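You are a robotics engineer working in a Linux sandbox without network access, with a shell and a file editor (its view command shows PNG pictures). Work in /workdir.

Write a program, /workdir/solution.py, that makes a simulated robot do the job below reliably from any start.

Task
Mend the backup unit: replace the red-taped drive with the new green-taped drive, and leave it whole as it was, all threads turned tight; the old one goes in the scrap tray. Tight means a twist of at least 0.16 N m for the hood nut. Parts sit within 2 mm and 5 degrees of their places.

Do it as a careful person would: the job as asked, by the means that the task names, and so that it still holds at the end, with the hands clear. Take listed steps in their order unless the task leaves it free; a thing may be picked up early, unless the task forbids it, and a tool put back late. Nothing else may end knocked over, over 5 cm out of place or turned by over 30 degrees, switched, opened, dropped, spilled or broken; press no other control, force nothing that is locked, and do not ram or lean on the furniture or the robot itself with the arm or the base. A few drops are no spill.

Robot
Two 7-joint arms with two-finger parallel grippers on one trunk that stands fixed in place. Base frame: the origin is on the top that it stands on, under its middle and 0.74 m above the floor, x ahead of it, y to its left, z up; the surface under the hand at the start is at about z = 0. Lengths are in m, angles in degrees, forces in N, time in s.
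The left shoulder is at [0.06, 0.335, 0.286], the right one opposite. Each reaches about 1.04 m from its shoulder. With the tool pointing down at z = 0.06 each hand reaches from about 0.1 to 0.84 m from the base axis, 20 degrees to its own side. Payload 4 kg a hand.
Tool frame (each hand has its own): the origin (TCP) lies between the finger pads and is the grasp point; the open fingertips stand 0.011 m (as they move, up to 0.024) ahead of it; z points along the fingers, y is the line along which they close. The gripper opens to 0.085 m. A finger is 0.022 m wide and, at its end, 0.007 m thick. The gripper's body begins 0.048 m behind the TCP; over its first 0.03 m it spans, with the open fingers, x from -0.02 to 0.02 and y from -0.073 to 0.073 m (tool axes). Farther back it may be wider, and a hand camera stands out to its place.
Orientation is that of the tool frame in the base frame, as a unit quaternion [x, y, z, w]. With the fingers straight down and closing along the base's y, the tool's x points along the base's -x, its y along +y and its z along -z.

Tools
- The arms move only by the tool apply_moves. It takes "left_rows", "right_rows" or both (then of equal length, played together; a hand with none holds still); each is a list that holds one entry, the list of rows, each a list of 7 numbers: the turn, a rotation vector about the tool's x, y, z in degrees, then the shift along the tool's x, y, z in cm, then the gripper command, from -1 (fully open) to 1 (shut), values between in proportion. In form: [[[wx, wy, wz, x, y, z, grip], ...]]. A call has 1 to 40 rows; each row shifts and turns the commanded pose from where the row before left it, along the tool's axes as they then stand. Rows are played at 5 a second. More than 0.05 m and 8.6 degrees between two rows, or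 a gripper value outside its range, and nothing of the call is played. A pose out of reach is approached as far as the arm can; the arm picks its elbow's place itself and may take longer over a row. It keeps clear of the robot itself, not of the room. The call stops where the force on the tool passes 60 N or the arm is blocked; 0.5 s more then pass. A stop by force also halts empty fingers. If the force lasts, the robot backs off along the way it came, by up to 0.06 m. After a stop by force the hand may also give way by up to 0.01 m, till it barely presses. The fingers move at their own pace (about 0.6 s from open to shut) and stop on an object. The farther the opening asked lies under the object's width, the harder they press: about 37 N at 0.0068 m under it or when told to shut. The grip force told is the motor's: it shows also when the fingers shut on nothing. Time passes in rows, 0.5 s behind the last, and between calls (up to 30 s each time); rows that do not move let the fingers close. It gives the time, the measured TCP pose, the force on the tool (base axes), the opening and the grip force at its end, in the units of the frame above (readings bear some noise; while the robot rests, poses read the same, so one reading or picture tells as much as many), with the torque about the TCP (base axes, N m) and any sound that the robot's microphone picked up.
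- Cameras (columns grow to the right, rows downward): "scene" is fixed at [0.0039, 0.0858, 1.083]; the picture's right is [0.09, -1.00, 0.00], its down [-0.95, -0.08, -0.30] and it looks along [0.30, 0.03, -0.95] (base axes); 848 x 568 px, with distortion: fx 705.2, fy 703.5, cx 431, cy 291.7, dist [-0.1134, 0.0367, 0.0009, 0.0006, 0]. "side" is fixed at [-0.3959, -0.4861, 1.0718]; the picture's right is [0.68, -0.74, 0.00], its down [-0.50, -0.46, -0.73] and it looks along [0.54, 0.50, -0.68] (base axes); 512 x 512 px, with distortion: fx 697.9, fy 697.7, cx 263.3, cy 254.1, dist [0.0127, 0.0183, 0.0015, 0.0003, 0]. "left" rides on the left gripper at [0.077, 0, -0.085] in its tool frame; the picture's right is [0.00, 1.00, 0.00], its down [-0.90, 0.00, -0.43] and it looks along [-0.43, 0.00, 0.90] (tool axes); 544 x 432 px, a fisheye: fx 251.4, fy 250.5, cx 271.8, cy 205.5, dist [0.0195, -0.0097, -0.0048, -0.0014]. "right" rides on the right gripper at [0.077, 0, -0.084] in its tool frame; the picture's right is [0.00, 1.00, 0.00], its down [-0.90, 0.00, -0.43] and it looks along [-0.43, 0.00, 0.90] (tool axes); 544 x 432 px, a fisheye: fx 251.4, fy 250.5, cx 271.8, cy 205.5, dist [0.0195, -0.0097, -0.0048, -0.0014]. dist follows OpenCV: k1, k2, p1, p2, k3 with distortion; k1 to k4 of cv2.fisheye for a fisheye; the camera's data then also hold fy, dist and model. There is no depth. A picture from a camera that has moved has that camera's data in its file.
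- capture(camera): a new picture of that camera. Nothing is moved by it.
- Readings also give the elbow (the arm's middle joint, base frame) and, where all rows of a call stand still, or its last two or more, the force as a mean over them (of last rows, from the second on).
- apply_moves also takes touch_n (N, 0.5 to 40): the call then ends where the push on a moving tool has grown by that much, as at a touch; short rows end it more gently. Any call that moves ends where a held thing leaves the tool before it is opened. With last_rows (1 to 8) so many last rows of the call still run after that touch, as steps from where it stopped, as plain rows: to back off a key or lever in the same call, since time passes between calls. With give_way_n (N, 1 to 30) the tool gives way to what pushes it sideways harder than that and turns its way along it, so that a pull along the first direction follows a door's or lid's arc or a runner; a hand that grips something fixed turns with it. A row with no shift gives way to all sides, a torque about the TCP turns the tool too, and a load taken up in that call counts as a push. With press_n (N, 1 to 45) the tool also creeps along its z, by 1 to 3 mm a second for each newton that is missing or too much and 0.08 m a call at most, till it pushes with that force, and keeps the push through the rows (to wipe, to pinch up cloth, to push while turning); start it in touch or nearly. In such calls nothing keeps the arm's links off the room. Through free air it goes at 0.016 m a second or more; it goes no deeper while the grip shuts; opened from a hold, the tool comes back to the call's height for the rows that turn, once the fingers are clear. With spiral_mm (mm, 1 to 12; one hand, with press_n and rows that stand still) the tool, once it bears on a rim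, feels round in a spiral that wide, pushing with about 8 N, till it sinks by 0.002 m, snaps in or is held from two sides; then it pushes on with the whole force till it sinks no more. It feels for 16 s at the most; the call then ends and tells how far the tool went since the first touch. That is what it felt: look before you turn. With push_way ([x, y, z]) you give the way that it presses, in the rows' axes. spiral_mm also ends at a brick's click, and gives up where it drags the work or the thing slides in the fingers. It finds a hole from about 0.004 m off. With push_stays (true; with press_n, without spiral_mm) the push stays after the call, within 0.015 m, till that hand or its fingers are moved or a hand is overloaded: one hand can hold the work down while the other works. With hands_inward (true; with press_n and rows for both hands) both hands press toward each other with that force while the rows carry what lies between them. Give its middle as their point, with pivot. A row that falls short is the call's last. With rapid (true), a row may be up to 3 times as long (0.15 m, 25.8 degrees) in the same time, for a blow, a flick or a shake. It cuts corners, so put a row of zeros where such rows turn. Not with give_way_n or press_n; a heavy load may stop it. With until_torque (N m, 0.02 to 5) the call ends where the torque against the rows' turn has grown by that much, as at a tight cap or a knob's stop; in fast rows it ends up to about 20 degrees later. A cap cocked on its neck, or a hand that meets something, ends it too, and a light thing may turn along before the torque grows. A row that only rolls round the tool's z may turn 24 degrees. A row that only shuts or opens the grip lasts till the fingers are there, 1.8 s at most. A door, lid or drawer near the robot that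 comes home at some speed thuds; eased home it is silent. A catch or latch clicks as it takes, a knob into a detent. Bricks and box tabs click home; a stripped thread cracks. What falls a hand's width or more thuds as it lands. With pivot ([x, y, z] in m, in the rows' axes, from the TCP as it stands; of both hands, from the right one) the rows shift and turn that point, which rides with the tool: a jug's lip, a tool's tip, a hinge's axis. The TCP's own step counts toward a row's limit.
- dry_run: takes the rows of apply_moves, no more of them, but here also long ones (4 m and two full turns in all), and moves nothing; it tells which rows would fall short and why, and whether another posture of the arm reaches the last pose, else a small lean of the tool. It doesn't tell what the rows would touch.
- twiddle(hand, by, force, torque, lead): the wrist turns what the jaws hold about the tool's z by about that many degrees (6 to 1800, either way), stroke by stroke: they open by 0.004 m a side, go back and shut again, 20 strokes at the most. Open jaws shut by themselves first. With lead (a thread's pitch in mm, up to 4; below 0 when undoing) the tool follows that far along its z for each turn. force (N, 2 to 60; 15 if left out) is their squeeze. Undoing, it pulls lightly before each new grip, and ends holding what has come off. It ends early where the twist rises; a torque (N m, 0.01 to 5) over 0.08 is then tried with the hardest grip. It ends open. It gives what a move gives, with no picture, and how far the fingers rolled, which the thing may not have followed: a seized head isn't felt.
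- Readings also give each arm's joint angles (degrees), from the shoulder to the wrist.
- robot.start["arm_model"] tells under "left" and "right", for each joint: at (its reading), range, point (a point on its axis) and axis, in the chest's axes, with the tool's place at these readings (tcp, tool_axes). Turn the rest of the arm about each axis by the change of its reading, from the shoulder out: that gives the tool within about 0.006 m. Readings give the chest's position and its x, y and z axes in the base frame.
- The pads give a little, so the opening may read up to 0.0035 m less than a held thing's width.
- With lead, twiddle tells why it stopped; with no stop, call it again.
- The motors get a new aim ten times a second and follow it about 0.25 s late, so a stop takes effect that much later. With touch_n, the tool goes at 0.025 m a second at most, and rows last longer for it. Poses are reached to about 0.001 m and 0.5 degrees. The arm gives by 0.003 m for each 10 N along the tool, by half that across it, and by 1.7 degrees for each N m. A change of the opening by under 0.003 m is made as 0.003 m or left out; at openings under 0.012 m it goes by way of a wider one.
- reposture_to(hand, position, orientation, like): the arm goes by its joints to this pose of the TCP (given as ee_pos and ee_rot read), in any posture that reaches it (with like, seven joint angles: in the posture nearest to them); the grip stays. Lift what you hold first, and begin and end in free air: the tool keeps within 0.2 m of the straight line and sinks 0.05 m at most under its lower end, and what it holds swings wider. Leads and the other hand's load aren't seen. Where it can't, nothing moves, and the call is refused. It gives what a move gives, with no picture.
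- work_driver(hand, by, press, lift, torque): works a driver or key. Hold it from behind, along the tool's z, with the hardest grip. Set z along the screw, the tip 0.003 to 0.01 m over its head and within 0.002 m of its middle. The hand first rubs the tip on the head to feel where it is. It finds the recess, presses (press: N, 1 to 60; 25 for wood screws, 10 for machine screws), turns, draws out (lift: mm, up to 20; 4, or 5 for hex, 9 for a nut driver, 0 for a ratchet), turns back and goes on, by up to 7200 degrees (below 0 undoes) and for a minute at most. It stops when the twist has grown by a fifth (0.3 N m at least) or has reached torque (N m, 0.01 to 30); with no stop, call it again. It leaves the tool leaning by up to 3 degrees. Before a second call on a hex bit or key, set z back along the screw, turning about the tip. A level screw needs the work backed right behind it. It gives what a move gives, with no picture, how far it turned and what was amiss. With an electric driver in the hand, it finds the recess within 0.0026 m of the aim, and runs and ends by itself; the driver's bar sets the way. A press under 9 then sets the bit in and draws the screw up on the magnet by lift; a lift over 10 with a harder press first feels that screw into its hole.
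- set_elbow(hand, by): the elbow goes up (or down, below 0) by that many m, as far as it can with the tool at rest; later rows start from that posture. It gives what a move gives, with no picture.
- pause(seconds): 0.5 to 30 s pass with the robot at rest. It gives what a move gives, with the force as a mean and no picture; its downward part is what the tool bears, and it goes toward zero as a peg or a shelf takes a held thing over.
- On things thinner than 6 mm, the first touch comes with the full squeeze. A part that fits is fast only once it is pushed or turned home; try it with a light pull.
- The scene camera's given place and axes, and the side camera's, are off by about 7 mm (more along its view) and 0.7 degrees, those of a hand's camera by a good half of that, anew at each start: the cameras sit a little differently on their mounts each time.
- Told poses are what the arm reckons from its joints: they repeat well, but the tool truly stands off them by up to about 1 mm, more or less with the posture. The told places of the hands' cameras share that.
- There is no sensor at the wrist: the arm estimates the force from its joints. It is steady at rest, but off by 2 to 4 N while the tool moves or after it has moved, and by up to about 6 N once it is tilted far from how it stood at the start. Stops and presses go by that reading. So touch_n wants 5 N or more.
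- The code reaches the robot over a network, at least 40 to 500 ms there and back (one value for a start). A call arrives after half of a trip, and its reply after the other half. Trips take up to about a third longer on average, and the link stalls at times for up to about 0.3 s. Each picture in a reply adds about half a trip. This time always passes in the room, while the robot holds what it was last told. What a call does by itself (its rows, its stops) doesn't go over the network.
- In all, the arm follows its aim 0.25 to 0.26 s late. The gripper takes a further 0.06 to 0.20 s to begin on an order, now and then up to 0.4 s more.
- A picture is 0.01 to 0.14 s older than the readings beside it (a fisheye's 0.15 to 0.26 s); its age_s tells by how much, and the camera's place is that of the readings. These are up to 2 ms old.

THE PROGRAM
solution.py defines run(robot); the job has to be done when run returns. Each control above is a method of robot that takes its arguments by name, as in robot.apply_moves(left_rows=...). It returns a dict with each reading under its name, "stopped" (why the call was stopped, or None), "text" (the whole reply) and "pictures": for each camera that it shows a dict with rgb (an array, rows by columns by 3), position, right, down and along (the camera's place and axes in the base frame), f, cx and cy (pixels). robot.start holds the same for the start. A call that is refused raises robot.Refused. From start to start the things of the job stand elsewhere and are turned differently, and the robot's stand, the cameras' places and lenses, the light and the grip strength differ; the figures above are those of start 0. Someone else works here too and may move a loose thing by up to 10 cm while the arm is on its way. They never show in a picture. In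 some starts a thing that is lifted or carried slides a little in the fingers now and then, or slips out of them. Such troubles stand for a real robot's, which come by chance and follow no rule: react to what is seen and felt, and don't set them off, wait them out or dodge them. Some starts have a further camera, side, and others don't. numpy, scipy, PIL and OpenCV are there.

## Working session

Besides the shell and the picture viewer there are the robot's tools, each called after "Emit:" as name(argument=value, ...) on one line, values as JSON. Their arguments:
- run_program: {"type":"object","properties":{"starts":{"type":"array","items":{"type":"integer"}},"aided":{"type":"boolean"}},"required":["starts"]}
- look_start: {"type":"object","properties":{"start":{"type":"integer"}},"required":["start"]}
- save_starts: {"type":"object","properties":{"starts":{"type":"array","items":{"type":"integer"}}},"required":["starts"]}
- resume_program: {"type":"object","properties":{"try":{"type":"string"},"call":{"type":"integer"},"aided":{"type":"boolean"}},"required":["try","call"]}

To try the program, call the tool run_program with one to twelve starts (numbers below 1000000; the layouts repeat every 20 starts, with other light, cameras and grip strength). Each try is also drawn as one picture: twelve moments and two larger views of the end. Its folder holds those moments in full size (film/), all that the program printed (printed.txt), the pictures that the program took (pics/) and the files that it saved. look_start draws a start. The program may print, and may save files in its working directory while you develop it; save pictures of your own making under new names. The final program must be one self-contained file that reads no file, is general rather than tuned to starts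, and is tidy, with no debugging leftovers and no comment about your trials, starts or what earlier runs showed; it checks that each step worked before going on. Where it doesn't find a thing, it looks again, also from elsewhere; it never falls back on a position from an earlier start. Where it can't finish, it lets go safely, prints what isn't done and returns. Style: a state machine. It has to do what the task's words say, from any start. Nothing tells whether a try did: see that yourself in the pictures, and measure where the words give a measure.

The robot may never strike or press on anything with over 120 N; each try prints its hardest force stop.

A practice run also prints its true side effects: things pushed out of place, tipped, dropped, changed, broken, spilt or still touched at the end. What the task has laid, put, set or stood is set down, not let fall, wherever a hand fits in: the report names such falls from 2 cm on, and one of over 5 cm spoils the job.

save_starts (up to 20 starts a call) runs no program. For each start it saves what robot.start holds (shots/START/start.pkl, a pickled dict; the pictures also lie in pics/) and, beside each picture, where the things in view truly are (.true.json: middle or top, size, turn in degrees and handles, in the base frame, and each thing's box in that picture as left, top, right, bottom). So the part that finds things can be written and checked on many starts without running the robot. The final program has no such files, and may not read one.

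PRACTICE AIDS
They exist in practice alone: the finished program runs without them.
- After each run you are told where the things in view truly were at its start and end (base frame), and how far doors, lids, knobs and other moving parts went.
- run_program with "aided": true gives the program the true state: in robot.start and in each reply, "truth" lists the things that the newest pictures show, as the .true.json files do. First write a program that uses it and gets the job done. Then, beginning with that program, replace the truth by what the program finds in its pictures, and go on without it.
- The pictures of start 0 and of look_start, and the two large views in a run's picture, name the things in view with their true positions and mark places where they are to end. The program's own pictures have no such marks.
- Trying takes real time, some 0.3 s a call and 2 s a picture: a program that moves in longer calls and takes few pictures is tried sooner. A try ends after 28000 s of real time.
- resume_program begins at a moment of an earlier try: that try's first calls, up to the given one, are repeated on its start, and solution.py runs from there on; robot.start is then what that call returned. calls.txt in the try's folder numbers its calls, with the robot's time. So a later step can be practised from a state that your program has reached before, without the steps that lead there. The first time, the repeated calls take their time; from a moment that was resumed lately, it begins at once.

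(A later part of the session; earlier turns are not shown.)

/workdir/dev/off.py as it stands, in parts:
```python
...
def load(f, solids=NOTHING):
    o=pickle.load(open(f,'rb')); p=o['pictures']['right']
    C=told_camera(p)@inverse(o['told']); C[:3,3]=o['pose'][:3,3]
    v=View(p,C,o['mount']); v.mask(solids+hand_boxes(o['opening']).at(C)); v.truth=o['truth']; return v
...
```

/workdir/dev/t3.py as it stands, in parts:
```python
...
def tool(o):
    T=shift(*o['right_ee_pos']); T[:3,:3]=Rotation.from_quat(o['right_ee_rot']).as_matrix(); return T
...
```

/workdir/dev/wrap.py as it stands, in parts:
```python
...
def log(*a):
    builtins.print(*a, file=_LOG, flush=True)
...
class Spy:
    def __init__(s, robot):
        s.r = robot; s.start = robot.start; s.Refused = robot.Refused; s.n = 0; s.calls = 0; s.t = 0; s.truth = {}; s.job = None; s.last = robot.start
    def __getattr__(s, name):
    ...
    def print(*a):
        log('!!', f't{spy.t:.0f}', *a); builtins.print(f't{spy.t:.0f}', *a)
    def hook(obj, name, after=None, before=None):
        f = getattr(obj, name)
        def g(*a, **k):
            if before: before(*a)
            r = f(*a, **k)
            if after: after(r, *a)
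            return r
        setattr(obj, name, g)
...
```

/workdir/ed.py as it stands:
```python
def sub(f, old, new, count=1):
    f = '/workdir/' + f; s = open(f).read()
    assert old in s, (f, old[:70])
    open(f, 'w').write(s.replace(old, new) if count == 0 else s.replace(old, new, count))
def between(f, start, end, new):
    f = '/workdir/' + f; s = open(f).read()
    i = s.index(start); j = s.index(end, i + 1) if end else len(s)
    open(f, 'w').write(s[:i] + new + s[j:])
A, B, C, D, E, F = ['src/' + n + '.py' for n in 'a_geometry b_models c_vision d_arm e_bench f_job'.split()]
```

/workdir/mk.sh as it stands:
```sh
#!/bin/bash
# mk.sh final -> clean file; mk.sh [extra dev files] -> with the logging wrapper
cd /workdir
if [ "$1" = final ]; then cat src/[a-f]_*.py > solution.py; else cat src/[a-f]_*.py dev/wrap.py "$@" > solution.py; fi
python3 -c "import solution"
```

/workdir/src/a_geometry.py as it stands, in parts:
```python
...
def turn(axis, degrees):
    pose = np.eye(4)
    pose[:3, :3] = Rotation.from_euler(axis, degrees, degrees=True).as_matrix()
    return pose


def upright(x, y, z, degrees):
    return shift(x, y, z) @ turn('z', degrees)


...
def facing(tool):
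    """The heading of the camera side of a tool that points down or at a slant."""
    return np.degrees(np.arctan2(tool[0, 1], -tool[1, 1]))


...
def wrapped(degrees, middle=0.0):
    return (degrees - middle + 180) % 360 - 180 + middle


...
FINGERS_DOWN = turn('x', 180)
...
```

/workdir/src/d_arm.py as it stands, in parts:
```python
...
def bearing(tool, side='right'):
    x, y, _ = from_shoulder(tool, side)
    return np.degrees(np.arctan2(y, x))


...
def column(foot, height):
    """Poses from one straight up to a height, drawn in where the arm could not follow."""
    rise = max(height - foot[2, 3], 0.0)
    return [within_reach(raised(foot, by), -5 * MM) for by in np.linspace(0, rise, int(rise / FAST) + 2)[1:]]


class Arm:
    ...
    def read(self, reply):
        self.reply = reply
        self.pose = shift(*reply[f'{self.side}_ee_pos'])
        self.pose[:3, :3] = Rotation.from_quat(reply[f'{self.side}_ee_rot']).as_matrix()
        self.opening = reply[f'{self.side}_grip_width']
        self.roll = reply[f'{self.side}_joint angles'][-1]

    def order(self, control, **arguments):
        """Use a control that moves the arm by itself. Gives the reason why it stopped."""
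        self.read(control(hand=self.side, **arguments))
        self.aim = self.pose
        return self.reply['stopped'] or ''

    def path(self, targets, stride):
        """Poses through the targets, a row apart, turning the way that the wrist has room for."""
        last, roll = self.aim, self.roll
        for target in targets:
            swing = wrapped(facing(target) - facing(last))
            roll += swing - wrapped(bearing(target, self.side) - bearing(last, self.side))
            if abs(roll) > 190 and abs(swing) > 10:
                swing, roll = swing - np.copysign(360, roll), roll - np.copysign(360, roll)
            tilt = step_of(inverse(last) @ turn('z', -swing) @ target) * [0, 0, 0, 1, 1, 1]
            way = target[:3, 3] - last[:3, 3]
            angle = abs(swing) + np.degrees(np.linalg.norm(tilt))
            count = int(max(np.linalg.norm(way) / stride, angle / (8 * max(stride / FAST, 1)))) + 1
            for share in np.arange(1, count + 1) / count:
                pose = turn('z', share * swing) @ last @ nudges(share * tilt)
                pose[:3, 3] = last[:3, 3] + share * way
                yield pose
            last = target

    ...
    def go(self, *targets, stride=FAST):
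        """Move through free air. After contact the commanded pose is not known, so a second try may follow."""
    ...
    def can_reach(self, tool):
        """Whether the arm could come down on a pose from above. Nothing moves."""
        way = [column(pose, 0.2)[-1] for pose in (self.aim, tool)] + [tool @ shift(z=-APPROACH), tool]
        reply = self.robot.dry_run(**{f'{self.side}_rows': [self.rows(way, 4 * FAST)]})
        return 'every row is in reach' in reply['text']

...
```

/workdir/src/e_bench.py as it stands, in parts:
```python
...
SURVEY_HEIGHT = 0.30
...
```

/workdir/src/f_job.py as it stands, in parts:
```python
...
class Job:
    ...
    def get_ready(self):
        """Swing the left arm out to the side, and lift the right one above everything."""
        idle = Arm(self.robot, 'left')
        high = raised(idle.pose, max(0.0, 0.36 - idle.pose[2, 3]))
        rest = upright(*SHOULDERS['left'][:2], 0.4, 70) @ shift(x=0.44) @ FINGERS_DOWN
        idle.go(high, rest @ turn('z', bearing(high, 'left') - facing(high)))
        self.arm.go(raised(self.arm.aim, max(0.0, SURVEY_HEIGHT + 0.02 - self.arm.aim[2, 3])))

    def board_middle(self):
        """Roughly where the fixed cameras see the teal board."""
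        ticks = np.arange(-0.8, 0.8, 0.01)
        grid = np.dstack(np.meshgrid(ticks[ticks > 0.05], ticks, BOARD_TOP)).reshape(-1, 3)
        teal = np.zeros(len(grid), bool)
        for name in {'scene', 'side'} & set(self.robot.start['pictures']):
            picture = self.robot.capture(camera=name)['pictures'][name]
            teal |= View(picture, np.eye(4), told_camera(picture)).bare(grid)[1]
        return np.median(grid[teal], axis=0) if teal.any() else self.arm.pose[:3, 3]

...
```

Emit:
run_program(starts=[100,101,102,103,104,105,106,107,108,109,110,111])

```text
start 100: the program ran to its end; ended at 65 s after 37 calls; force stops 0; side effects: none; picture: runs/022_start100/film.png
truly, at the start (base frame, m): black hood middle [0.29, 0.15, 0.123], turned -90.0 degrees; green-taped drive middle [0.325, 0.0, 0.058], turned -90.0 degrees; hood nut middle [0.29, 0.216, 0.141], turned -90.0 degrees; hood nut middle [0.29, 0.084, 0.141], turned -90.0 degrees; scrap top [0.325, -0.135, 0.012], turned -90.0 degrees; drive leaflet middle [0.624, 0.362, 0.133], turned -93.0 degrees; scrap tray middle [0.325, -0.135, 0.026], turned -90.0 degrees; backup unit case middle [0.29, 0.15, 0.077], turned -90.0 degrees; rumpled work t-shirt middle [0.592, -0.057, 0.044], its own corners (two of the hem, then the upper outer ends) [[0.498, -0.065, 0.003], [0.602, -0.039, 0.002], [0.511, -0.186, 0.012], [0.523, 0.002, 0.001]], the middle of its top edge [0.702, -0.089, 0.005], 12% lying open; teal work board middle [0.345, 0.15, 0.019], turned -90.0 degrees
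truly, at the end (base frame, m): black hood middle [0.29, 0.15, 0.123], turned -90.0 degrees; green-taped drive middle [0.325, 0.0, 0.058], turned -90.0 degrees; hood nut middle [0.29, 0.216, 0.141], turned -90.0 degrees; hood nut middle [0.29, 0.084, 0.141], turned -90.0 degrees; scrap top [0.325, -0.135, 0.012], turned -90.0 degrees; scrap tray middle [0.325, -0.135, 0.026], turned -90.0 degrees; folded work t-shirt middle [0.394, -0.439, 0.029], turned -89.0 degrees; rumpled work t-shirt middle [0.592, -0.057, 0.044], its own corners (two of the hem, then the upper outer ends) [[0.498, -0.065, 0.003], [0.602, -0.039, 0.002], [0.511, -0.186, 0.012], [0.523, 0.002, 0.001]], the middle of its top edge [0.702, -0.089, 0.005], 12% lying open; folded work t-shirt middle [0.411, -0.434, 0.009], turned -91.0 degrees; backup unit case middle [0.29, 0.15, 0.077], turned -90.0 degrees; teal work board middle [0.345, 0.15, 0.019], turned -90.0 degrees
CRASH TypeError: 'function' object is not iterable

start 101: the program ran to its end; ended at 63 s after 37 calls; force stops 0; side effects: none; picture: runs/022_start101/film.png
truly, at the start (base frame, m): black hood middle [0.29, 0.2, 0.123], turned -90.0 degrees; green-taped drive middle [0.325, 0.05, 0.058], turned -90.0 degrees; hood nut middle [0.29, 0.266, 0.141], turned -90.0 degrees; hood nut middle [0.29, 0.134, 0.141], turned -90.0 degrees; scrap top [0.325, -0.085, 0.012], turned -90.0 degrees; drive leaflet middle [0.599, 0.445, 0.133], turned -89.0 degrees; backup unit case middle [0.29, 0.2, 0.077], turned -90.0 degrees; teal work board middle [0.345, 0.2, 0.019], turned -90.0 degrees; scrap tray middle [0.325, -0.085, 0.026], turned -90.0 degrees; rumpled work t-shirt middle [0.592, -0.007, 0.044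], its own corners (two of the hem, then the upper outer ends) [[0.498, -0.015, 0.003], [0.602, 0.011, 0.002], [0.511, -0.136, 0.012], [0.523, 0.052, 0.001]], the middle of its top edge [0.702, -0.039, 0.005], 12% lying open
truly, at the end (base frame, m): black hood middle [0.29, 0.2, 0.123], turned -90.0 degrees; green-taped drive middle [0.325, 0.05, 0.058], turned -90.0 degrees; hood nut middle [0.29, 0.266, 0.141], turned -90.0 degrees; hood nut middle [0.29, 0.134, 0.141], turned -90.0 degrees; scrap top [0.325, -0.085, 0.012], turned -90.0 degrees; scrap tray middle [0.325, -0.085, 0.026], turned -90.0 degrees; folded work t-shirt middle [0.394, -0.389, 0.029], turned -89.0 degrees; rumpled work t-shirt middle [0.592, -0.007, 0.044], its own corners (two of the hem, then the upper outer ends) [[0.498, -0.015, 0.003], [0.602, 0.011, 0.002], [0.511, -0.136, 0.012], [0.523, 0.052, 0.001]], the middle of its top edge [0.702, -0.039, 0.005], 12% lying open; folded work t-shirt middle [0.411, -0.384, 0.009], turned -91.0 degrees; backup unit case middle [0.29, 0.2, 0.077], turned -90.0 degrees; teal work board middle [0.345, 0.2, 0.019], turned -90.0 degrees
CRASH TypeError: 'function' object is not iterable

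start 102: the program ran to its end; ended at 75 s after 42 calls; force stops 0; side effects: none; picture: runs/022_start102/film.png
truly, at the start (base frame, m): black hood middle [0.29, 0.1, 0.123], turned -90.0 degrees; green-taped drive middle [0.325, -0.05, 0.058], turned -90.0 degrees; hood nut middle [0.29, 0.166, 0.141], turned -90.0 degrees; hood nut middle [0.29, 0.034, 0.141], turned -90.0 degrees; scrap top [0.325, -0.185, 0.012], turned -90.0 degrees; scrap tray middle [0.325, -0.185, 0.026], turned -90.0 degrees; backup unit case middle [0.29, 0.1, 0.077], turned -90.0 degrees; rumpled work t-shirt middle [0.592, -0.107, 0.044], its own corners (two of the hem, then the upper outer ends) [[0.498, -0.115, 0.003], [0.602, -0.089, 0.002], [0.511, -0.236, 0.012], [0.523, -0.048, 0.001]], the middle of its top edge [0.702, -0.139, 0.005], 12% lying open; teal work board middle [0.345, 0.1, 0.019], turned -90.0 degrees; drive leaflet middle [0.616, 0.284, 0.133], turned -95.0 degrees
truly, at the end (base frame, m): black hood middle [0.29, 0.1, 0.123], turned -90.0 degrees; green-taped drive middle [0.325, -0.05, 0.058], turned -90.0 degrees; hood nut middle [0.29, 0.166, 0.141], turned -90.0 degrees; hood nut middle [0.29, 0.034, 0.141], turned -90.0 degrees; scrap top [0.325, -0.185, 0.012], turned -90.0 degrees; scrap tray middle [0.325, -0.185, 0.026], turned -90.0 degrees; folded work t-shirt middle [0.394, -0.489, 0.029], turned -89.0 degrees; rumpled work t-shirt middle [0.592, -0.107, 0.044], its own corners (two of the hem, then the upper outer ends) [[0.498, -0.115, 0.003], [0.602, -0.089, 0.002], [0.511, -0.236, 0.012], [0.523, -0.048, 0.001]], the middle of its top edge [0.702, -0.139, 0.005], 12% lying open; folded work t-shirt middle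 [0.411, -0.484, 0.009], turned -91.0 degrees; backup unit case middle [0.29, 0.1, 0.077], turned -90.0 degrees; teal work board middle [0.345, 0.1, 0.019], turned -90.0 degrees
t3 get ready: the arm does not reach there
t4 get ready: the arm does not reach there
t6 get ready: the arm does not reach there
t8 get ready: the arm does not reach there
CRASH TypeError: 'function' object is not iterable

start 103: the program ran to its end; ended at 63 s after 37 calls; force stops 0; side effects: none; picture: runs/022_start103/film.png
truly, at the start (base frame, m): black hood middle [0.29, 0.1, 0.123], turned -90.0 degrees; green-taped drive middle [0.325, -0.05, 0.058], turned -90.0 degrees; hood nut middle [0.29, 0.166, 0.141], turned -90.0 degrees; hood nut middle [0.29, 0.034, 0.141], turned -90.0 degrees; scrap top [0.325, -0.185, 0.012], turned -90.0 degrees; drive leaflet middle [0.61, 0.269, 0.133], turned -90.0 degrees; backup unit case middle [0.29, 0.1, 0.077], turned -90.0 degrees; scrap tray middle [0.325, -0.185, 0.026], turned -90.0 degrees; teal work board middle [0.345, 0.1, 0.019], turned -90.0 degrees; rumpled work t-shirt middle [0.592, -0.107, 0.044], its own corners (two of the hem, then the upper outer ends) [[0.498, -0.115, 0.003], [0.602, -0.089, 0.002], [0.511, -0.236, 0.012], [0.523, -0.048, 0.001]], the middle of its top edge [0.702, -0.139, 0.005], 12% lying open
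truly, at the end (base frame, m): black hood middle [0.29, 0.1, 0.123], turned -90.0 degrees; green-taped drive middle [0.325, -0.05, 0.058], turned -90.0 degrees; hood nut middle [0.29, 0.166, 0.141], turned -90.0 degrees; hood nut middle [0.29, 0.034, 0.141], turned -90.0 degrees; scrap top [0.325, -0.185, 0.012], turned -90.0 degrees; scrap tray middle [0.325, -0.185, 0.026], turned -90.0 degrees; folded work t-shirt middle [0.394, -0.489, 0.029], turned -89.0 degrees; rumpled work t-shirt middle [0.592, -0.107, 0.044], its own corners (two of the hem, then the upper outer ends) [[0.498, -0.115, 0.003], [0.602, -0.089, 0.002], [0.511, -0.236, 0.012], [0.523, -0.048, 0.001]], the middle of its top edge [0.702, -0.139, 0.005], 12% lying open; folded work t-shirt middle [0.411, -0.484, 0.009], turned -91.0 degrees; backup unit case middle [0.29, 0.1, 0.077], turned -90.0 degrees; teal work board middle [0.345, 0.1, 0.019], turned -90.0 degrees
CRASH TypeError: 'function' object is not iterable

start 104: the program ran to its end; ended at 74 s after 37 calls; force stops 0; side effects: none; picture: runs/022_start104/film.png
truly, at the start (base frame, m): black hood middle [0.29, 0.1, 0.123], turned -90.0 degrees; green-taped drive middle [0.325, -0.05, 0.058], turned -90.0 degrees; hood nut middle [0.29, 0.166, 0.141], turned -90.0 degrees; hood nut middle [0.29, 0.034, 0.141], turned -90.0 degrees; scrap top [0.325, -0.185, 0.012], turned -90.0 degrees; drive leaflet middle [0.613, 0.261, 0.133], turned -87.0 degrees; rumpled work t-shirt middle [0.592, -0.107, 0.044], its own corners (two of the hem, then the upper outer ends) [[0.498, -0.115, 0.003], [0.602, -0.089, 0.002], [0.511, -0.236, 0.012], [0.523, -0.048, 0.001]], the middle of its top edge [0.702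, -0.139, 0.005], 12% lying open; backup unit case middle [0.29, 0.1, 0.077], turned -90.0 degrees; teal work board middle [0.345, 0.1, 0.019], turned -90.0 degrees; scrap tray middle [0.325, -0.185, 0.026], turned -90.0 degrees
truly, at the end (base frame, m): black hood middle [0.29, 0.1, 0.123], turned -90.0 degrees; green-taped drive middle [0.325, -0.05, 0.058], turned -90.0 degrees; hood nut middle [0.29, 0.166, 0.141], turned -90.0 degrees; hood nut middle [0.29, 0.034, 0.141], turned -90.0 degrees; scrap top [0.325, -0.185, 0.012], turned -90.0 degrees; scrap tray middle [0.325, -0.185, 0.026], turned -90.0 degrees; folded work t-shirt middle [0.394, -0.489, 0.029], turned -89.0 degrees; rumpled work t-shirt middle [0.592, -0.107, 0.044], its own corners (two of the hem, then the upper outer ends) [[0.498, -0.115, 0.003], [0.602, -0.089, 0.002], [0.511, -0.236, 0.012], [0.523, -0.048, 0.001]], the middle of its top edge [0.702, -0.139, 0.005], 12% lying open; folded work t-shirt middle [0.411, -0.484, 0.009], turned -91.0 degrees; backup unit case middle [0.29, 0.1, 0.077], turned -90.0 degrees; teal work board middle [0.345, 0.1, 0.019], turned -90.0 degrees
CRASH TypeError: 'function' object is not iterable

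start 105: the program ran to its end; ended at 63 s after 37 calls; force stops 0; side effects: none; picture: runs/022_start105/film.png
truly, at the start (base frame, m): black hood middle [0.29, 0.1, 0.123], turned -90.0 degrees; green-taped drive middle [0.325, -0.05, 0.058], turned -90.0 degrees; hood nut middle [0.29, 0.166, 0.141], turned -90.0 degrees; hood nut middle [0.29, 0.034, 0.141], turned -90.0 degrees; scrap top [0.325, -0.185, 0.012], turned -90.0 degrees; scrap tray middle [0.325, -0.185, 0.026], turned -90.0 degrees; drive leaflet middle [0.605, 0.216, 0.133], turned -92.0 degrees; backup unit case middle [0.29, 0.1, 0.077], turned -90.0 degrees; rumpled work t-shirt middle [0.592, -0.107, 0.044], its own corners (two of the hem, then the upper outer ends) [[0.498, -0.115, 0.003], [0.602, -0.089, 0.002], [0.511, -0.236, 0.012], [0.523, -0.048, 0.001]], the middle of its top edge [0.702, -0.139, 0.005], 12% lying open; teal work board middle [0.345, 0.1, 0.019], turned -90.0 degrees
truly, at the end (base frame, m): black hood middle [0.29, 0.1, 0.123], turned -90.0 degrees; green-taped drive middle [0.325, -0.05, 0.058], turned -90.0 degrees; hood nut middle [0.29, 0.166, 0.141], turned -90.0 degrees; hood nut middle [0.29, 0.034, 0.141], turned -90.0 degrees; scrap top [0.325, -0.185, 0.012], turned -90.0 degrees; scrap tray middle [0.325, -0.185, 0.026], turned -90.0 degrees; folded work t-shirt middle [0.394, -0.489, 0.029], turned -89.0 degrees; rumpled work t-shirt middle [0.592, -0.107, 0.044], its own corners (two of the hem, then the upper outer ends) [[0.498, -0.115, 0.003], [0.602, -0.089, 0.002], [0.511, -0.236, 0.012], [0.523, -0.048, 0.001]], the middle of its top edge [0.702, -0.139, 0.005], 12% lying open; folded work t-shirt middle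 [0.411, -0.484, 0.009], turned -91.0 degrees; backup unit case middle [0.29, 0.1, 0.077], turned -90.0 degrees; teal work board middle [0.345, 0.1, 0.019], turned -90.0 degrees
CRASH TypeError: 'function' object is not iterable

start 106: the program ran to its end; ended at 58 s after 37 calls; force stops 0; side effects: none; picture: runs/022_start106/film.png
truly, at the start (base frame, m): black hood middle [0.24, 0.15, 0.123], turned -90.0 degrees; green-taped drive middle [0.275, 0.0, 0.058], turned -90.0 degrees; hood nut middle [0.24, 0.216, 0.141], turned -90.0 degrees; hood nut middle [0.24, 0.084, 0.141], turned -90.0 degrees; scrap top [0.275, -0.135, 0.012], turned -90.0 degrees; rumpled work t-shirt middle [0.542, -0.057, 0.044], its own corners (two of the hem, then the upper outer ends) [[0.448, -0.065, 0.003], [0.552, -0.039, 0.002], [0.461, -0.186, 0.012], [0.473, 0.002, 0.001]], the middle of its top edge [0.652, -0.089, 0.005], 12% lying open; backup unit case middle [0.24, 0.15, 0.077], turned -90.0 degrees; drive leaflet middle [0.565, 0.335, 0.133], turned -94.0 degrees; scrap tray middle [0.275, -0.135, 0.026], turned -90.0 degrees; teal work board middle [0.295, 0.15, 0.019], turned -90.0 degrees
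truly, at the end (base frame, m): black hood middle [0.24, 0.15, 0.123], turned -90.0 degrees; green-taped drive middle [0.275, 0.0, 0.058], turned -90.0 degrees; hood nut middle [0.24, 0.216, 0.141], turned -90.0 degrees; hood nut middle [0.24, 0.084, 0.141], turned -90.0 degrees; scrap top [0.275, -0.135, 0.012], turned -90.0 degrees; scrap tray middle [0.275, -0.135, 0.026], turned -90.0 degrees; folded work t-shirt middle [0.344, -0.439, 0.029], turned -89.0 degrees; rumpled work t-shirt middle [0.542, -0.057, 0.044], its own corners (two of the hem, then the upper outer ends) [[0.448, -0.065, 0.003], [0.552, -0.039, 0.002], [0.461, -0.186, 0.012], [0.473, 0.002, 0.001]], the middle of its top edge [0.652, -0.089, 0.005], 12% lying open; folded work t-shirt middle [0.361, -0.434, 0.009], turned -91.0 degrees; backup unit case middle [0.24, 0.15, 0.077], turned -90.0 degrees; teal work board middle [0.295, 0.15, 0.019], turned -90.0 degrees
CRASH TypeError: 'function' object is not iterable

start 107: the program ran to its end; ended at 81 s after 37 calls; force stops 0; side effects: none; picture: runs/022_start107/film.png
truly, at the start (base frame, m): black hood middle [0.29, 0.0, 0.123], turned -90.0 degrees; green-taped drive middle [0.325, -0.15, 0.058], turned -90.0 degrees; hood nut middle [0.29, 0.066, 0.141], turned -90.0 degrees; hood nut middle [0.29, -0.066, 0.141], turned -90.0 degrees; scrap top [0.325, -0.285, 0.012], turned -90.0 degrees; scrap tray middle [0.325, -0.285, 0.026], turned -90.0 degrees; rumpled work t-shirt middle [0.592, -0.207, 0.044], its own corners (two of the hem, then the upper outer ends) [[0.498, -0.215, 0.003], [0.602, -0.189, 0.002], [0.511, -0.336, 0.012], [0.523, -0.148, 0.001]], the middle of its top edge [0.702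, -0.239, 0.005], 12% lying open; backup unit case middle [0.29, 0.0, 0.077], turned -90.0 degrees; teal work board middle [0.345, 0.0, 0.019], turned -90.0 degrees; drive leaflet middle [0.627, 0.183, 0.133], turned -90.0 degrees
truly, at the end (base frame, m): black hood middle [0.29, 0.0, 0.123], turned -90.0 degrees; green-taped drive middle [0.325, -0.15, 0.058], turned -90.0 degrees; hood nut middle [0.29, 0.066, 0.141], turned -90.0 degrees; hood nut middle [0.29, -0.066, 0.141], turned -90.0 degrees; scrap top [0.325, -0.285, 0.012], turned -90.0 degrees; scrap tray middle [0.325, -0.285, 0.026], turned -90.0 degrees; folded work t-shirt middle [0.394, -0.589, 0.029], turned -89.0 degrees; rumpled work t-shirt middle [0.592, -0.207, 0.044], its own corners (two of the hem, then the upper outer ends) [[0.498, -0.215, 0.003], [0.602, -0.189, 0.002], [0.511, -0.336, 0.012], [0.523, -0.148, 0.001]], the middle of its top edge [0.702, -0.239, 0.005], 12% lying open; folded work t-shirt middle [0.411, -0.584, 0.009], turned -91.0 degrees; backup unit case middle [0.29, 0.0, 0.077], turned -90.0 degrees; teal work board middle [0.345, 0.0, 0.019], turned -90.0 degrees
CRASH TypeError: 'function' object is not iterable

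start 108: the program ran to its end; ended at 70 s after 37 calls; force stops 0; side effects: none; picture: runs/022_start108/film.png
truly, at the start (base frame, m): black hood middle [0.29, 0.1, 0.123], turned -90.0 degrees; green-taped drive middle [0.325, -0.05, 0.058], turned -90.0 degrees; hood nut middle [0.29, 0.166, 0.141], turned -90.0 degrees; hood nut middle [0.29, 0.034, 0.141], turned -90.0 degrees; scrap top [0.325, -0.185, 0.012], turned -90.0 degrees; rumpled work t-shirt middle [0.592, -0.107, 0.044], its own corners (two of the hem, then the upper outer ends) [[0.498, -0.115, 0.003], [0.602, -0.089, 0.002], [0.511, -0.236, 0.012], [0.523, -0.048, 0.001]], the middle of its top edge [0.702, -0.139, 0.005], 12% lying open; scrap tray middle [0.325, -0.185, 0.026], turned -90.0 degrees; drive leaflet middle [0.601, 0.315, 0.133], turned -91.0 degrees; backup unit case middle [0.29, 0.1, 0.077], turned -90.0 degrees; teal work board middle [0.345, 0.1, 0.019], turned -90.0 degrees
truly, at the end (base frame, m): black hood middle [0.29, 0.1, 0.123], turned -90.0 degrees; green-taped drive middle [0.325, -0.05, 0.058], turned -90.0 degrees; hood nut middle [0.29, 0.166, 0.141], turned -90.0 degrees; hood nut middle [0.29, 0.034, 0.141], turned -90.0 degrees; scrap top [0.325, -0.185, 0.012], turned -90.0 degrees; scrap tray middle [0.325, -0.185, 0.026], turned -90.0 degrees; folded work t-shirt middle [0.394, -0.489, 0.029], turned -89.0 degrees; rumpled work t-shirt middle [0.592, -0.107, 0.044], its own corners (two of the hem, then the upper outer ends) [[0.498, -0.115, 0.003], [0.602, -0.089, 0.002], [0.511, -0.236, 0.012], [0.523, -0.048, 0.001]], the middle of its top edge [0.702, -0.139, 0.005], 12% lying open; folded work t-shirt middle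 [0.411, -0.484, 0.009], turned -91.0 degrees; backup unit case middle [0.29, 0.1, 0.077], turned -90.0 degrees; teal work board middle [0.345, 0.1, 0.019], turned -90.0 degrees
CRASH TypeError: 'function' object is not iterable

start 109: the program ran to its end; ended at 58 s after 37 calls; force stops 0; side effects: none; picture: runs/022_start109/film.png
truly, at the start (base frame, m): black hood middle [0.29, 0.1, 0.123], turned -90.0 degrees; green-taped drive middle [0.325, -0.05, 0.058], turned -90.0 degrees; hood nut middle [0.29, 0.166, 0.141], turned -90.0 degrees; hood nut middle [0.29, 0.034, 0.141], turned -90.0 degrees; scrap top [0.325, -0.185, 0.012], turned -90.0 degrees; drive leaflet middle [0.632, 0.233, 0.133], turned -89.0 degrees; scrap tray middle [0.325, -0.185, 0.026], turned -90.0 degrees; backup unit case middle [0.29, 0.1, 0.077], turned -90.0 degrees; rumpled work t-shirt middle [0.592, -0.107, 0.044], its own corners (two of the hem, then the upper outer ends) [[0.498, -0.115, 0.003], [0.602, -0.089, 0.002], [0.511, -0.236, 0.012], [0.523, -0.048, 0.001]], the middle of its top edge [0.702, -0.139, 0.005], 12% lying open; teal work board middle [0.345, 0.1, 0.019], turned -90.0 degrees
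truly, at the end (base frame, m): black hood middle [0.29, 0.1, 0.123], turned -90.0 degrees; green-taped drive middle [0.325, -0.05, 0.058], turned -90.0 degrees; hood nut middle [0.29, 0.166, 0.141], turned -90.0 degrees; hood nut middle [0.29, 0.034, 0.141], turned -90.0 degrees; scrap top [0.325, -0.185, 0.012], turned -90.0 degrees; scrap tray middle [0.325, -0.185, 0.026], turned -90.0 degrees; folded work t-shirt middle [0.394, -0.489, 0.029], turned -89.0 degrees; rumpled work t-shirt middle [0.592, -0.107, 0.044], its own corners (two of the hem, then the upper outer ends) [[0.498, -0.115, 0.003], [0.602, -0.089, 0.002], [0.511, -0.236, 0.012], [0.523, -0.048, 0.001]], the middle of its top edge [0.702, -0.139, 0.005], 12% lying open; folded work t-shirt middle [0.411, -0.484, 0.009], turned -91.0 degrees; backup unit case middle [0.29, 0.1, 0.077], turned -90.0 degrees; teal work board middle [0.345, 0.1, 0.019], turned -90.0 degrees
CRASH TypeError: 'function' object is not iterable

start 110: the program ran to its end; ended at 70 s after 37 calls; force stops 0; side effects: none; picture: runs/022_start110/film.png
truly, at the start (base frame, m): black hood middle [0.29, 0.1, 0.123], turned -90.0 degrees; green-taped drive middle [0.325, -0.05, 0.058], turned -90.0 degrees; hood nut middle [0.29, 0.166, 0.141], turned -90.0 degrees; hood nut middle [0.29, 0.034, 0.141], turned -90.0 degrees; scrap top [0.325, -0.185, 0.012], turned -90.0 degrees; backup unit case middle [0.29, 0.1, 0.077], turned -90.0 degrees; scrap tray middle [0.325, -0.185, 0.026], turned -90.0 degrees; teal work board middle [0.345, 0.1, 0.019], turned -90.0 degrees; rumpled work t-shirt middle [0.592, -0.107, 0.044], its own corners (two of the hem, then the upper outer ends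) [[0.498, -0.115, 0.003], [0.602, -0.089, 0.002], [0.511, -0.236, 0.012], [0.523, -0.048, 0.001]], the middle of its top edge [0.702, -0.139, 0.005], 12% lying open; drive leaflet middle [0.623, 0.215, 0.133], turned -86.0 degrees
truly, at the end (base frame, m): black hood middle [0.29, 0.1, 0.123], turned -90.0 degrees; green-taped drive middle [0.325, -0.05, 0.058], turned -90.0 degrees; hood nut middle [0.29, 0.166, 0.141], turned -90.0 degrees; hood nut middle [0.29, 0.034, 0.141], turned -90.0 degrees; scrap top [0.325, -0.185, 0.012], turned -90.0 degrees; scrap tray middle [0.325, -0.185, 0.026], turned -90.0 degrees; rumpled work t-shirt middle [0.592, -0.107, 0.044], its own corners (two of the hem, then the upper outer ends) [[0.498, -0.115, 0.003], [0.602, -0.089, 0.002], [0.511, -0.236, 0.012], [0.523, -0.048, 0.001]], the middle of its top edge [0.702, -0.139, 0.005], 12% lying open; folded work t-shirt middle [0.394, -0.489, 0.029], turned -89.0 degrees; folded work t-shirt middle [0.411, -0.484, 0.009], turned -91.0 degrees; backup unit case middle [0.29, 0.1, 0.077], turned -90.0 degrees; teal work board middle [0.345, 0.1, 0.019], turned -90.0 degrees
CRASH TypeError: 'function' object is not iterable

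start 111: the program ran to its end; ended at 60 s after 37 calls; force stops 0; side effects: none; picture: runs/022_start111/film.png
truly, at the start (base frame, m): black hood middle [0.29, 0.1, 0.123], turned -90.0 degrees; green-taped drive middle [0.325, -0.05, 0.058], turned -90.0 degrees; hood nut middle [0.29, 0.166, 0.141], turned -90.0 degrees; hood nut middle [0.29, 0.034, 0.141], turned -90.0 degrees; scrap top [0.325, -0.185, 0.012], turned -90.0 degrees; rumpled work t-shirt middle [0.592, -0.107, 0.044], its own corners (two of the hem, then the upper outer ends) [[0.498, -0.115, 0.003], [0.602, -0.089, 0.002], [0.511, -0.236, 0.012], [0.523, -0.048, 0.001]], the middle of its top edge [0.702, -0.139, 0.005], 12% lying open; drive leaflet middle [0.605, 0.337, 0.133], turned -88.0 degrees; scrap tray middle [0.325, -0.185, 0.026], turned -90.0 degrees; backup unit case middle [0.29, 0.1, 0.077], turned -90.0 degrees; teal work board middle [0.345, 0.1, 0.019], turned -90.0 degrees
truly, at the end (base frame, m): black hood middle [0.29, 0.1, 0.123], turned -90.0 degrees; green-taped drive middle [0.325, -0.05, 0.058], turned -90.0 degrees; hood nut middle [0.29, 0.166, 0.141], turned -90.0 degrees; hood nut middle [0.29, 0.034, 0.141], turned -90.0 degrees; scrap top [0.325, -0.185, 0.012], turned -90.0 degrees; scrap tray middle [0.325, -0.185, 0.026], turned -90.0 degrees; folded work t-shirt middle [0.394, -0.489, 0.029], turned -89.0 degrees; rumpled work t-shirt middle [0.592, -0.107, 0.044], its own corners (two of the hem, then the upper outer ends) [[0.498, -0.115, 0.003], [0.602, -0.089, 0.002], [0.511, -0.236, 0.012], [0.523, -0.048, 0.001]], the middle of its top edge [0.702, -0.139, 0.005], 12% lying open; folded work t-shirt middle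 [0.411, -0.484, 0.009], turned -91.0 degrees; backup unit case middle [0.29, 0.1, 0.077], turned -90.0 degrees; teal work board middle [0.345, 0.1, 0.019], turned -90.0 degrees
CRASH TypeError: 'function' object is not iterable
```

```bash
cd /workdir && tail -12 runs/022_start100/log.txt | cut -c1-200; head -22 runs/022_start102/log.txt | cut -c1-260; head -8 runs/022_start102/calls.txt | cut -c1-200
```

```text
    ~~~~~~~~~~~~^^^^^^^^^^^^^^^^^^^^^^^^^^^^^^^^^^^^^^^^
  File "solution.py", line 1876, in g
    if after: after(r, *a)
              ~~~~~^^^^^^^
  File "solution.py", line 1883, in <lambda>
    hook(b, 'search', lambda r, p, *a: log(f'  searched p{spy.n}', p.name, vs_truth(spy, p)), lambda p, *a: log(f'  SEARCH p{spy.n}', p.name, 'q=%.2f' % Q[-1]))
                                                                           ~~~~~~~~^^^^^^^^
  File "solution.py", line 1856, in vs_truth
    c = [t for t in getattr(spy, 'things', []) if n in t['name'] and 'centre' in t]
                    ~~~~~~~^^^^^^^^^^^^^^^^^^^
TypeError: 'function' object is not iterable

== GET_READY t0 #0 
    #1 t3 apply  p=(368.7 -75.0 347.5) w=85.1/0 F=(-0 -0 0) j7=137 left hand out of reach, approached as far as the arm can: row 11 (row 11: joint 1 at its end (1 is at the shoulder); short by 0.025 m and 4.0 degrees)
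!! t3 get ready: the arm does not reach there
== RECOVER t3 #1 
== GET_READY t3 #1 
    #2 t4 apply  p=(368.8 -75.1 347.3) w=85.1/0 F=(-0 0 -0) j7=137 left hand out of reach, approached as far as the arm can: row 2 (row 2: joint 1 at its end (1 is at the shoulder); short by 0.024 m and 4.0 degrees)
!! t4 get ready: the arm does not reach there
== RECOVER t4 #2 
== GET_READY t4 #2 
    #3 t6 apply  p=(368.6 -74.9 347.3) w=85.1/0 F=(-0 -0 0) j7=137 left hand out of reach, approached as far as the arm can: row 3 (row 3: joint 1 at its end (1 is at the shoulder); short by 0.038 m and 6.0 degrees)
!! t6 get ready: the arm does not reach there
== RECOVER t6 #3 
== GET_READY t6 #3 
    #4 t8 apply  p=(368.7 -74.9 347.4) w=85.1/0 F=(-0 -0 0) j7=137 left hand out of reach, approached as far as the arm can: row 5 (row 5: joint 1, 7 at its end (1 is at the shoulder); short by 0.025 m and 4.0 degrees)
!! t8 get ready: the arm does not reach there
== RECOVER t8 #4 
== GET_READY t8 #4 
    #5 t11 apply  p=(368.7 -75.1 347.3) w=85.1/0 F=(-0 -0 0) j7=137 
    #6 t15 apply  p=(368.7 -75.1 347.4) w=85.1/0 F=(-0 0 0) j7=137 
    #7 t16 apply  p=(368.7 -75.0 347.3) w=85.1/0 F=(-0 -0 0) j7=137 
== FIND_UNIT t16 #7 
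    #10 t21 apply  p=(350.1 140.2 319.1) w=85.1/0 F=(-1 0 1) j7=31 
1 3.1 s apply_moves
2 4.2 s apply_moves
3 5.7 s apply_moves
4 7.6 s apply_moves
5 11.2 s apply_moves
6 15.4 s apply_moves
7 16.2 s apply_moves
8 16.4 s capture
```

```bash
cd /workdir && sed -i "s/s.job = None; s.last = robot.start/s.job = None; s.last = robot.start; s.things = []/" dev/wrap.py && ls shots | tr '\n' ' '
```

```text
0 1 10 11 12 13 14 15 16 17 18 19 2 3 4 5 6 7 8 9 
```

Emit:
save_starts(starts=[100,101,102,103,104,105,106,107,108,109,110,111])

```text
shots/100: start.pkl, pics/000_scene.true.json, pics/000_right.true.json, pics/000_left.true.json, pics/000_side.true.json
shots/101: start.pkl, pics/000_scene.true.json, pics/000_right.true.json, pics/000_left.true.json, pics/000_side.true.json
shots/102: start.pkl, pics/000_scene.true.json, pics/000_right.true.json, pics/000_left.true.json, pics/000_side.true.json
shots/103: start.pkl, pics/000_scene.true.json, pics/000_right.true.json, pics/000_left.true.json, pics/000_side.true.json
shots/104: start.pkl, pics/000_scene.true.json, pics/000_right.true.json, pics/000_left.true.json, pics/000_side.true.json
shots/105: start.pkl, pics/000_scene.true.json, pics/000_right.true.json, pics/000_left.true.json, pics/000_side.true.json
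shots/106: start.pkl, pics/000_scene.true.json, pics/000_right.true.json, pics/000_left.true.json, pics/000_side.true.json
shots/107: start.pkl, pics/000_scene.true.json, pics/000_right.true.json, pics/000_left.true.json, pics/000_side.true.json
shots/108: start.pkl, pics/000_scene.true.json, pics/000_right.true.json, pics/000_left.true.json, pics/000_side.true.json
shots/109: start.pkl, pics/000_scene.true.json, pics/000_right.true.json, pics/000_left.true.json, pics/000_side.true.json
shots/110: start.pkl, pics/000_scene.true.json, pics/000_right.true.json, pics/000_left.true.json, pics/000_side.true.json
shots/111: start.pkl, pics/000_scene.true.json, pics/000_right.true.json, pics/000_left.true.json, pics/000_side.true.json
```

```bash
cd /workdir && python3 - <<'E'
import pickle
for n in list(range(20))+list(range(100,112)):
    s=pickle.load(open(f'shots/{n}/start.pkl','rb'))
    r=lambda v,k=1:' '.join('%d'%round(x*k) for x in v)
    print(n,'L',r(s['left_ee_pos'],1000),'|',r(s['left_joint angles']),'|',r(s['left_elbow'],1000),' R',r(s['right_ee_pos'],1000),'|',r(s['right_joint angles']))
E
grep -l "left hand out of reach" runs/0*/log.txt; head -12 runs/019_start42/log.txt | cut -c1-200
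```

```text
0 L 422 506 348 | -2 13 31 86 -7 83 -147 | 158 340 695  R 459 34 360 | 34 34 -19 52 10 96 131
1 L 388 504 345 | 5 9 39 92 -6 81 -145 | 129 331 701  R 452 84 349 | 49 38 6 45 -4 97 136
2 L 391 243 317 | 129 -34 79 101 33 87 126 | 212 502 639  R 373 -45 304 | 37 17 -7 87 2 76 136
3 L 484 399 322 | 34 25 67 86 -23 84 -147 | 218 234 664  R 442 -126 308 | 1 22 -39 84 14 79 139
4 L 485 329 314 | -44 37 -80 84 36 89 146 | 228 510 627  R 363 -99 391 | 20 10 -22 80 4 90 139
5 L 423 342 365 | -58 31 -92 87 31 93 148 | 160 514 651  R 367 -82 410 | 38 11 0 75 0 94 141
6 L 373 396 412 | -2 0 10 87 0 93 -168 | 64 336 707  R 373 40 283 | 51 25 3 78 -1 77 132
7 L 367 82 346 | 25 12 -18 86 4 82 137 | 143 298 697  R 419 -189 368 | -22 18 -59 83 15 88 143
8 L 422 342 412 | 122 -39 70 82 39 109 137 | 209 547 615  R 444 -119 316 | 4 22 -37 82 13 80 139
9 L 419 347 400 | 62 17 88 85 -17 94 -156 | 130 223 687  R 456 -60 378 | 24 24 -17 64 7 93 140
10 L 487 395 322 | 12 18 29 84 -9 80 -163 | 189 309 686  R 368 -79 409 | 38 12 -2 75 0 94 141
11 L 460 288 361 | -28 18 -48 81 13 87 161 | 165 396 688  R 457 -45 375 | 32 25 -5 62 2 93 143
12 L 448 487 316 | 10 18 44 88 -12 79 -145 | 192 314 685  R 376 -9 322 | 45 20 0 80 0 81 135
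13 L 412 474 381 | 4 9 32 84 -5 88 -152 | 132 331 701  R 452 82 332 | 49 37 6 49 -4 94 136
14 L 428 169 369 | 5 14 -25 81 6 87 151 | 157 328 695  R 350 -140 390 | 12 5 -24 86 2 89 144
15 L 380 258 328 | 123 -32 76 101 31 88 129 | 186 505 647  R 372 -58 328 | 32 15 -11 86 3 80 136
16 L 451 436 329 | 9 14 32 88 -7 80 -157 | 164 319 693  R 375 0 283 | 45 22 -1 84 0 75 134
17 L 379 260 374 | -52 29 -100 91 28 94 133 | 170 494 658  R 371 -61 318 | 31 15 -13 87 3 78 136
18 L 410 356 400 | 120 -44 65 85 42 111 134 | 213 571 595  R 375 32 342 | 48 23 -1 70 0 86 131
19 L 453 380 407 | 40 18 69 77 -16 96 -154 | 168 251 685  R 365 -90 377 | 22 11 -20 82 4 88 138
100 L 446 441 383 | 20 14 48 80 -10 90 -152 | 164 301 693  R 375 -26 398 | 44 17 0 69 0 94 136
101 L 413 472 401 | 3 9 32 80 -5 92 -152 | 132 332 701  R 370 69 380 | 52 27 0 58 0 95 128
102 L 358 288 375 | -93 -18 -75 94 -18 90 -161 | 58 193 684  R 369 -75 347 | 27 13 -16 85 4 83 137
103 L 380 259 313 | 124 -33 76 104 32 86 128 | 192 511 642  R 373 -44 325 | 34 16 -11 84 3 80 135
104 L 463 284 304 | -41 45 -94 89 45 94 129 | 270 531 590  R 458 -37 363 | 30 26 -11 63 5 91 140
105 L 420 346 382 | 120 -40 71 88 39 104 137 | 202 557 610  R 366 -86 371 | 23 12 -19 82 4 87 138
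106 L 460 529 350 | 1 21 42 77 -14 87 -140 | 213 333 678  R 376 12 313 | 50 22 4 78 -1 80 134
107 L 359 112 381 | 18 9 -22 84 3 88 140 | 121 317 702  R 412 -203 355 | -28 18 -65 87 16 85 143
108 L 345 303 402 | 112 -34 59 94 30 103 130 | 154 541 638  R 454 -76 377 | 24 22 -15 66 6 92 143
109 L 470 379 358 | 14 14 29 82 -7 86 -166 | 165 309 693  R 367 -81 391 | 37 11 -3 78 0 90 141
110 L 431 332 370 | 125 -45 69 88 43 106 131 | 237 562 589  R 373 -50 324 | 35 16 -9 85 2 79 136
111 L 480 402 370 | 25 19 51 78 -15 90 -156 | 192 278 682  R 448 -101 304 | 10 23 -30 82 12 79 139
runs/022_start102/log.txt
== GET_READY t0 #0 
    #1 t3 apply  p=(368.5 -75.3 331.9) w=85.3 F=(0 0 -0) j7=137 
    #2 t4 apply  p=(368.5 -75.2 331.8) w=85.3 F=(0 0 -0) j7=137 
== FIND_UNIT t4 #2 
    #5 t8 apply  p=(360.2 129.8 320.1) w=85.3 F=(0 -0 1) j7=32 
    #7 t9 set_e {'by': 0.3} p=(360.2 129.8 320.2) w=85.3 F=(0 -0 1) j7=32 right hand out of reach, approached as far as the arm can: row 1
== CALIBRATE_CAMERA t9 #7 
    #8 t11 apply  p=(286.8 54.8 199.7) w=85.3 F=(0 3 -1) j7=30 
    #10 t14 apply  p=(257.8 73.6 189.9) w=85.3 F=(1 -1 -1) j7=-15 
    #12 t16 apply  p=(260.8 97.5 189.7) w=85.3 F=(-0 1 1) j7=-51 
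    #14 t18 apply  p=(290.0 100.0 279.7) w=85.3 F=(1 1 -0) j7=-50 
    #16 t23 apply  p=(290.4 15.3 189.7) w=85.3 F=(0 -1 -2) j7=34 
```

```bash
cd /workdir && python3 - <<'E'
from ed import *
sub(D, "        self.roll = reply[f'{self.side}_joint angles'][-1]\n", "        self.joints = reply[f'{self.side}_joint angles']\n")
sub(D, "last, roll = self.aim, self.roll", "last, roll = self.aim, self.joints[-1]")
sub(D, "    def path(self, targets", '''    def unwind(self, tool):
        """Go to a pose in free air in the plain posture, elbow up, whatever the joints are now."""
        sign, way = 1 if self.side == 'right' else -1, bearing(tool, self.side)
        self.order(self.robot.reposture_to, position=tool[:3, 3].tolist(),
                   orientation=Rotation.from_matrix(tool[:3, :3]).as_quat().tolist(),
                   like=[sign * way, 20, 0, 80, 0, 80, sign * wrapped(facing(tool) - way)])

    def path(self, targets''')
between(F, "        idle.go(high, rest @", "    def board_middle(", '''        try:
            idle.go(high, rest @ turn('z', bearing(high, 'left') - facing(high)))
        except OutOfReach:
            idle.unwind(rest)
        self.arm.go(column(self.arm.aim, SURVEY_HEIGHT + 0.02)[-1])
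        if abs(self.arm.joints[2]) > 90:
            self.arm.unwind(self.arm.aim)

''')
E
cat > dev/t10.py <<'E'
def DEV(job, spy, hook):
    def stop(r):
        log('left', spy.r.pause(seconds=0.5)['left_joint angles'], job.arm.joints)
        job.arm.unwind(job.arm.aim); log('right', job.arm.joints, job.arm.reply['text'][-200:])
        log(job.arm.can_reach(upright(.3,.1,.15,90)@FINGERS_DOWN), job.arm.can_reach(upright(.7,.3,.15,90)@FINGERS_DOWN), job.arm.can_reach(upright(.08,-.06,.05,90)@FINGERS_DOWN))
        raise SystemError
    hook(job, 'get_ready', stop)
E
./mk.sh dev/t10.py
```

```text
(no output)
```

Emit:
run_program(starts=[102], aided=true)

```text
start 102: the program ran to its end; ended at 16 s after 8 calls; force stops 0; side effects: none; picture: runs/024_start102/film.png
truly, at the start (base frame, m): black hood middle [0.29, 0.1, 0.123], turned -90.0 degrees; green-taped drive middle [0.325, -0.05, 0.058], turned -90.0 degrees; hood nut middle [0.29, 0.166, 0.141], turned -90.0 degrees; hood nut middle [0.29, 0.034, 0.141], turned -90.0 degrees; scrap top [0.325, -0.185, 0.012], turned -90.0 degrees; scrap tray middle [0.325, -0.185, 0.026], turned -90.0 degrees; backup unit case middle [0.29, 0.1, 0.077], turned -90.0 degrees; rumpled work t-shirt middle [0.592, -0.107, 0.044], its own corners (two of the hem, then the upper outer ends) [[0.498, -0.115, 0.003], [0.602, -0.089, 0.002], [0.511, -0.236, 0.012], [0.523, -0.048, 0.001]], the middle of its top edge [0.702, -0.139, 0.005], 12% lying open; teal work board middle [0.345, 0.1, 0.019], turned -90.0 degrees; drive leaflet middle [0.616, 0.284, 0.133], turned -95.0 degrees
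truly, at the end (base frame, m): black hood middle [0.29, 0.1, 0.123], turned -90.0 degrees; green-taped drive middle [0.325, -0.05, 0.058], turned -90.0 degrees; hood nut middle [0.29, 0.166, 0.141], turned -90.0 degrees; hood nut middle [0.29, 0.034, 0.141], turned -90.0 degrees; scrap top [0.325, -0.185, 0.012], turned -90.0 degrees; scrap tray middle [0.325, -0.185, 0.026], turned -90.0 degrees; backup unit case middle [0.29, 0.1, 0.077], turned -90.0 degrees; rumpled work t-shirt middle [0.592, -0.107, 0.044], its own corners (two of the hem, then the upper outer ends) [[0.498, -0.115, 0.003], [0.602, -0.089, 0.002], [0.511, -0.236, 0.012], [0.523, -0.048, 0.001]], the middle of its top edge [0.702, -0.139, 0.005], 12% lying open; teal work board middle [0.345, 0.1, 0.019], turned -90.0 degrees
CRASH SystemError
```

```bash
cd /workdir && head -30 runs/023_start102/log.txt | cut -c1-260 | grep -v "^  File\|^    ~\|^Trace"
```

```text
head: cannot open 'runs/023_start102/log.txt' for reading: No such file or directory
```

```bash
cd /workdir && head -30 runs/024_start102/log.txt | cut -c1-260 | grep -v "^  File\|^    ~\|^Trace"
```

```text
== GET_READY t0 #0 
    #1 t3 apply  p=(368.7 -75.0 347.5) w=85.1/0 F=(-0 -0 0) j7=137 left hand out of reach, approached as far as the arm can: row 11 (row 11: joint 1 at its end (1 is at the shoulder); short by 0.025 m and 4.0 degrees)
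    #2 t12 repos {'position': [0.21048886306329426, 0.7484647531457997, 0.4], 'orientation': [0.8191520442889919, 0.573576436351046, 3.5121427342182706e-17, 5.015859645267623e-17], 'like': [np.float64(-70.00000000000001), 20, 0, 80, 0, 80, np.float64(-0.0)]} p
    #3 t13 apply  p=(368.7 -75.0 347.4) w=85.1/0 F=(-0 0 -0) j7=137 
left [-70.1, 18.2, 0.7, 67.4, -0.4, 94.5, 0.5] [27.1, 12.9, -15.9, 84.9, 3.7, 82.6, 137.0]
    #4 t15 repos {'position': [0.3687, -0.07505999999999997, 0.3474], 'orientation': [-0.000999997500009375, 0.9999975000093749, 0.0, 0.00199999500001875], 'like': [np.float64(40.21249013525515), 20, 0, 80, 0, 80, np.float64(139.90210092721037)]} p=(368.7 -75.
right [33.8, 12.4, -7.2, 85.1, 1.7, 82.5, 139.0] _joint angles: [33.8, 12.4, -7.2, 85.1, 1.7, 82.5, 139.0]
right_elbow: [0.1371, -0.2851, 0.6968]
chest position: [-0.0002, -0.0, 0.2859]
chest axes: [[1.0, 0.0, 0.0], [0.0, 1.0, 0.0], [0.0, 0.0, 1.0]]
    dry right hand would fall short: row 5, 6, 7 (row 5: joint 4 at its end (1 is at the shoulder); short by 0.085 m and 0.0 degrees; no clear posture reaches the last pose from here)
True False True
    job.run()
    getattr(self, state.name.lower())()
    if after: after(r, *a)
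              ~~~~~^^^^^^^
    raise SystemError
SystemError
```

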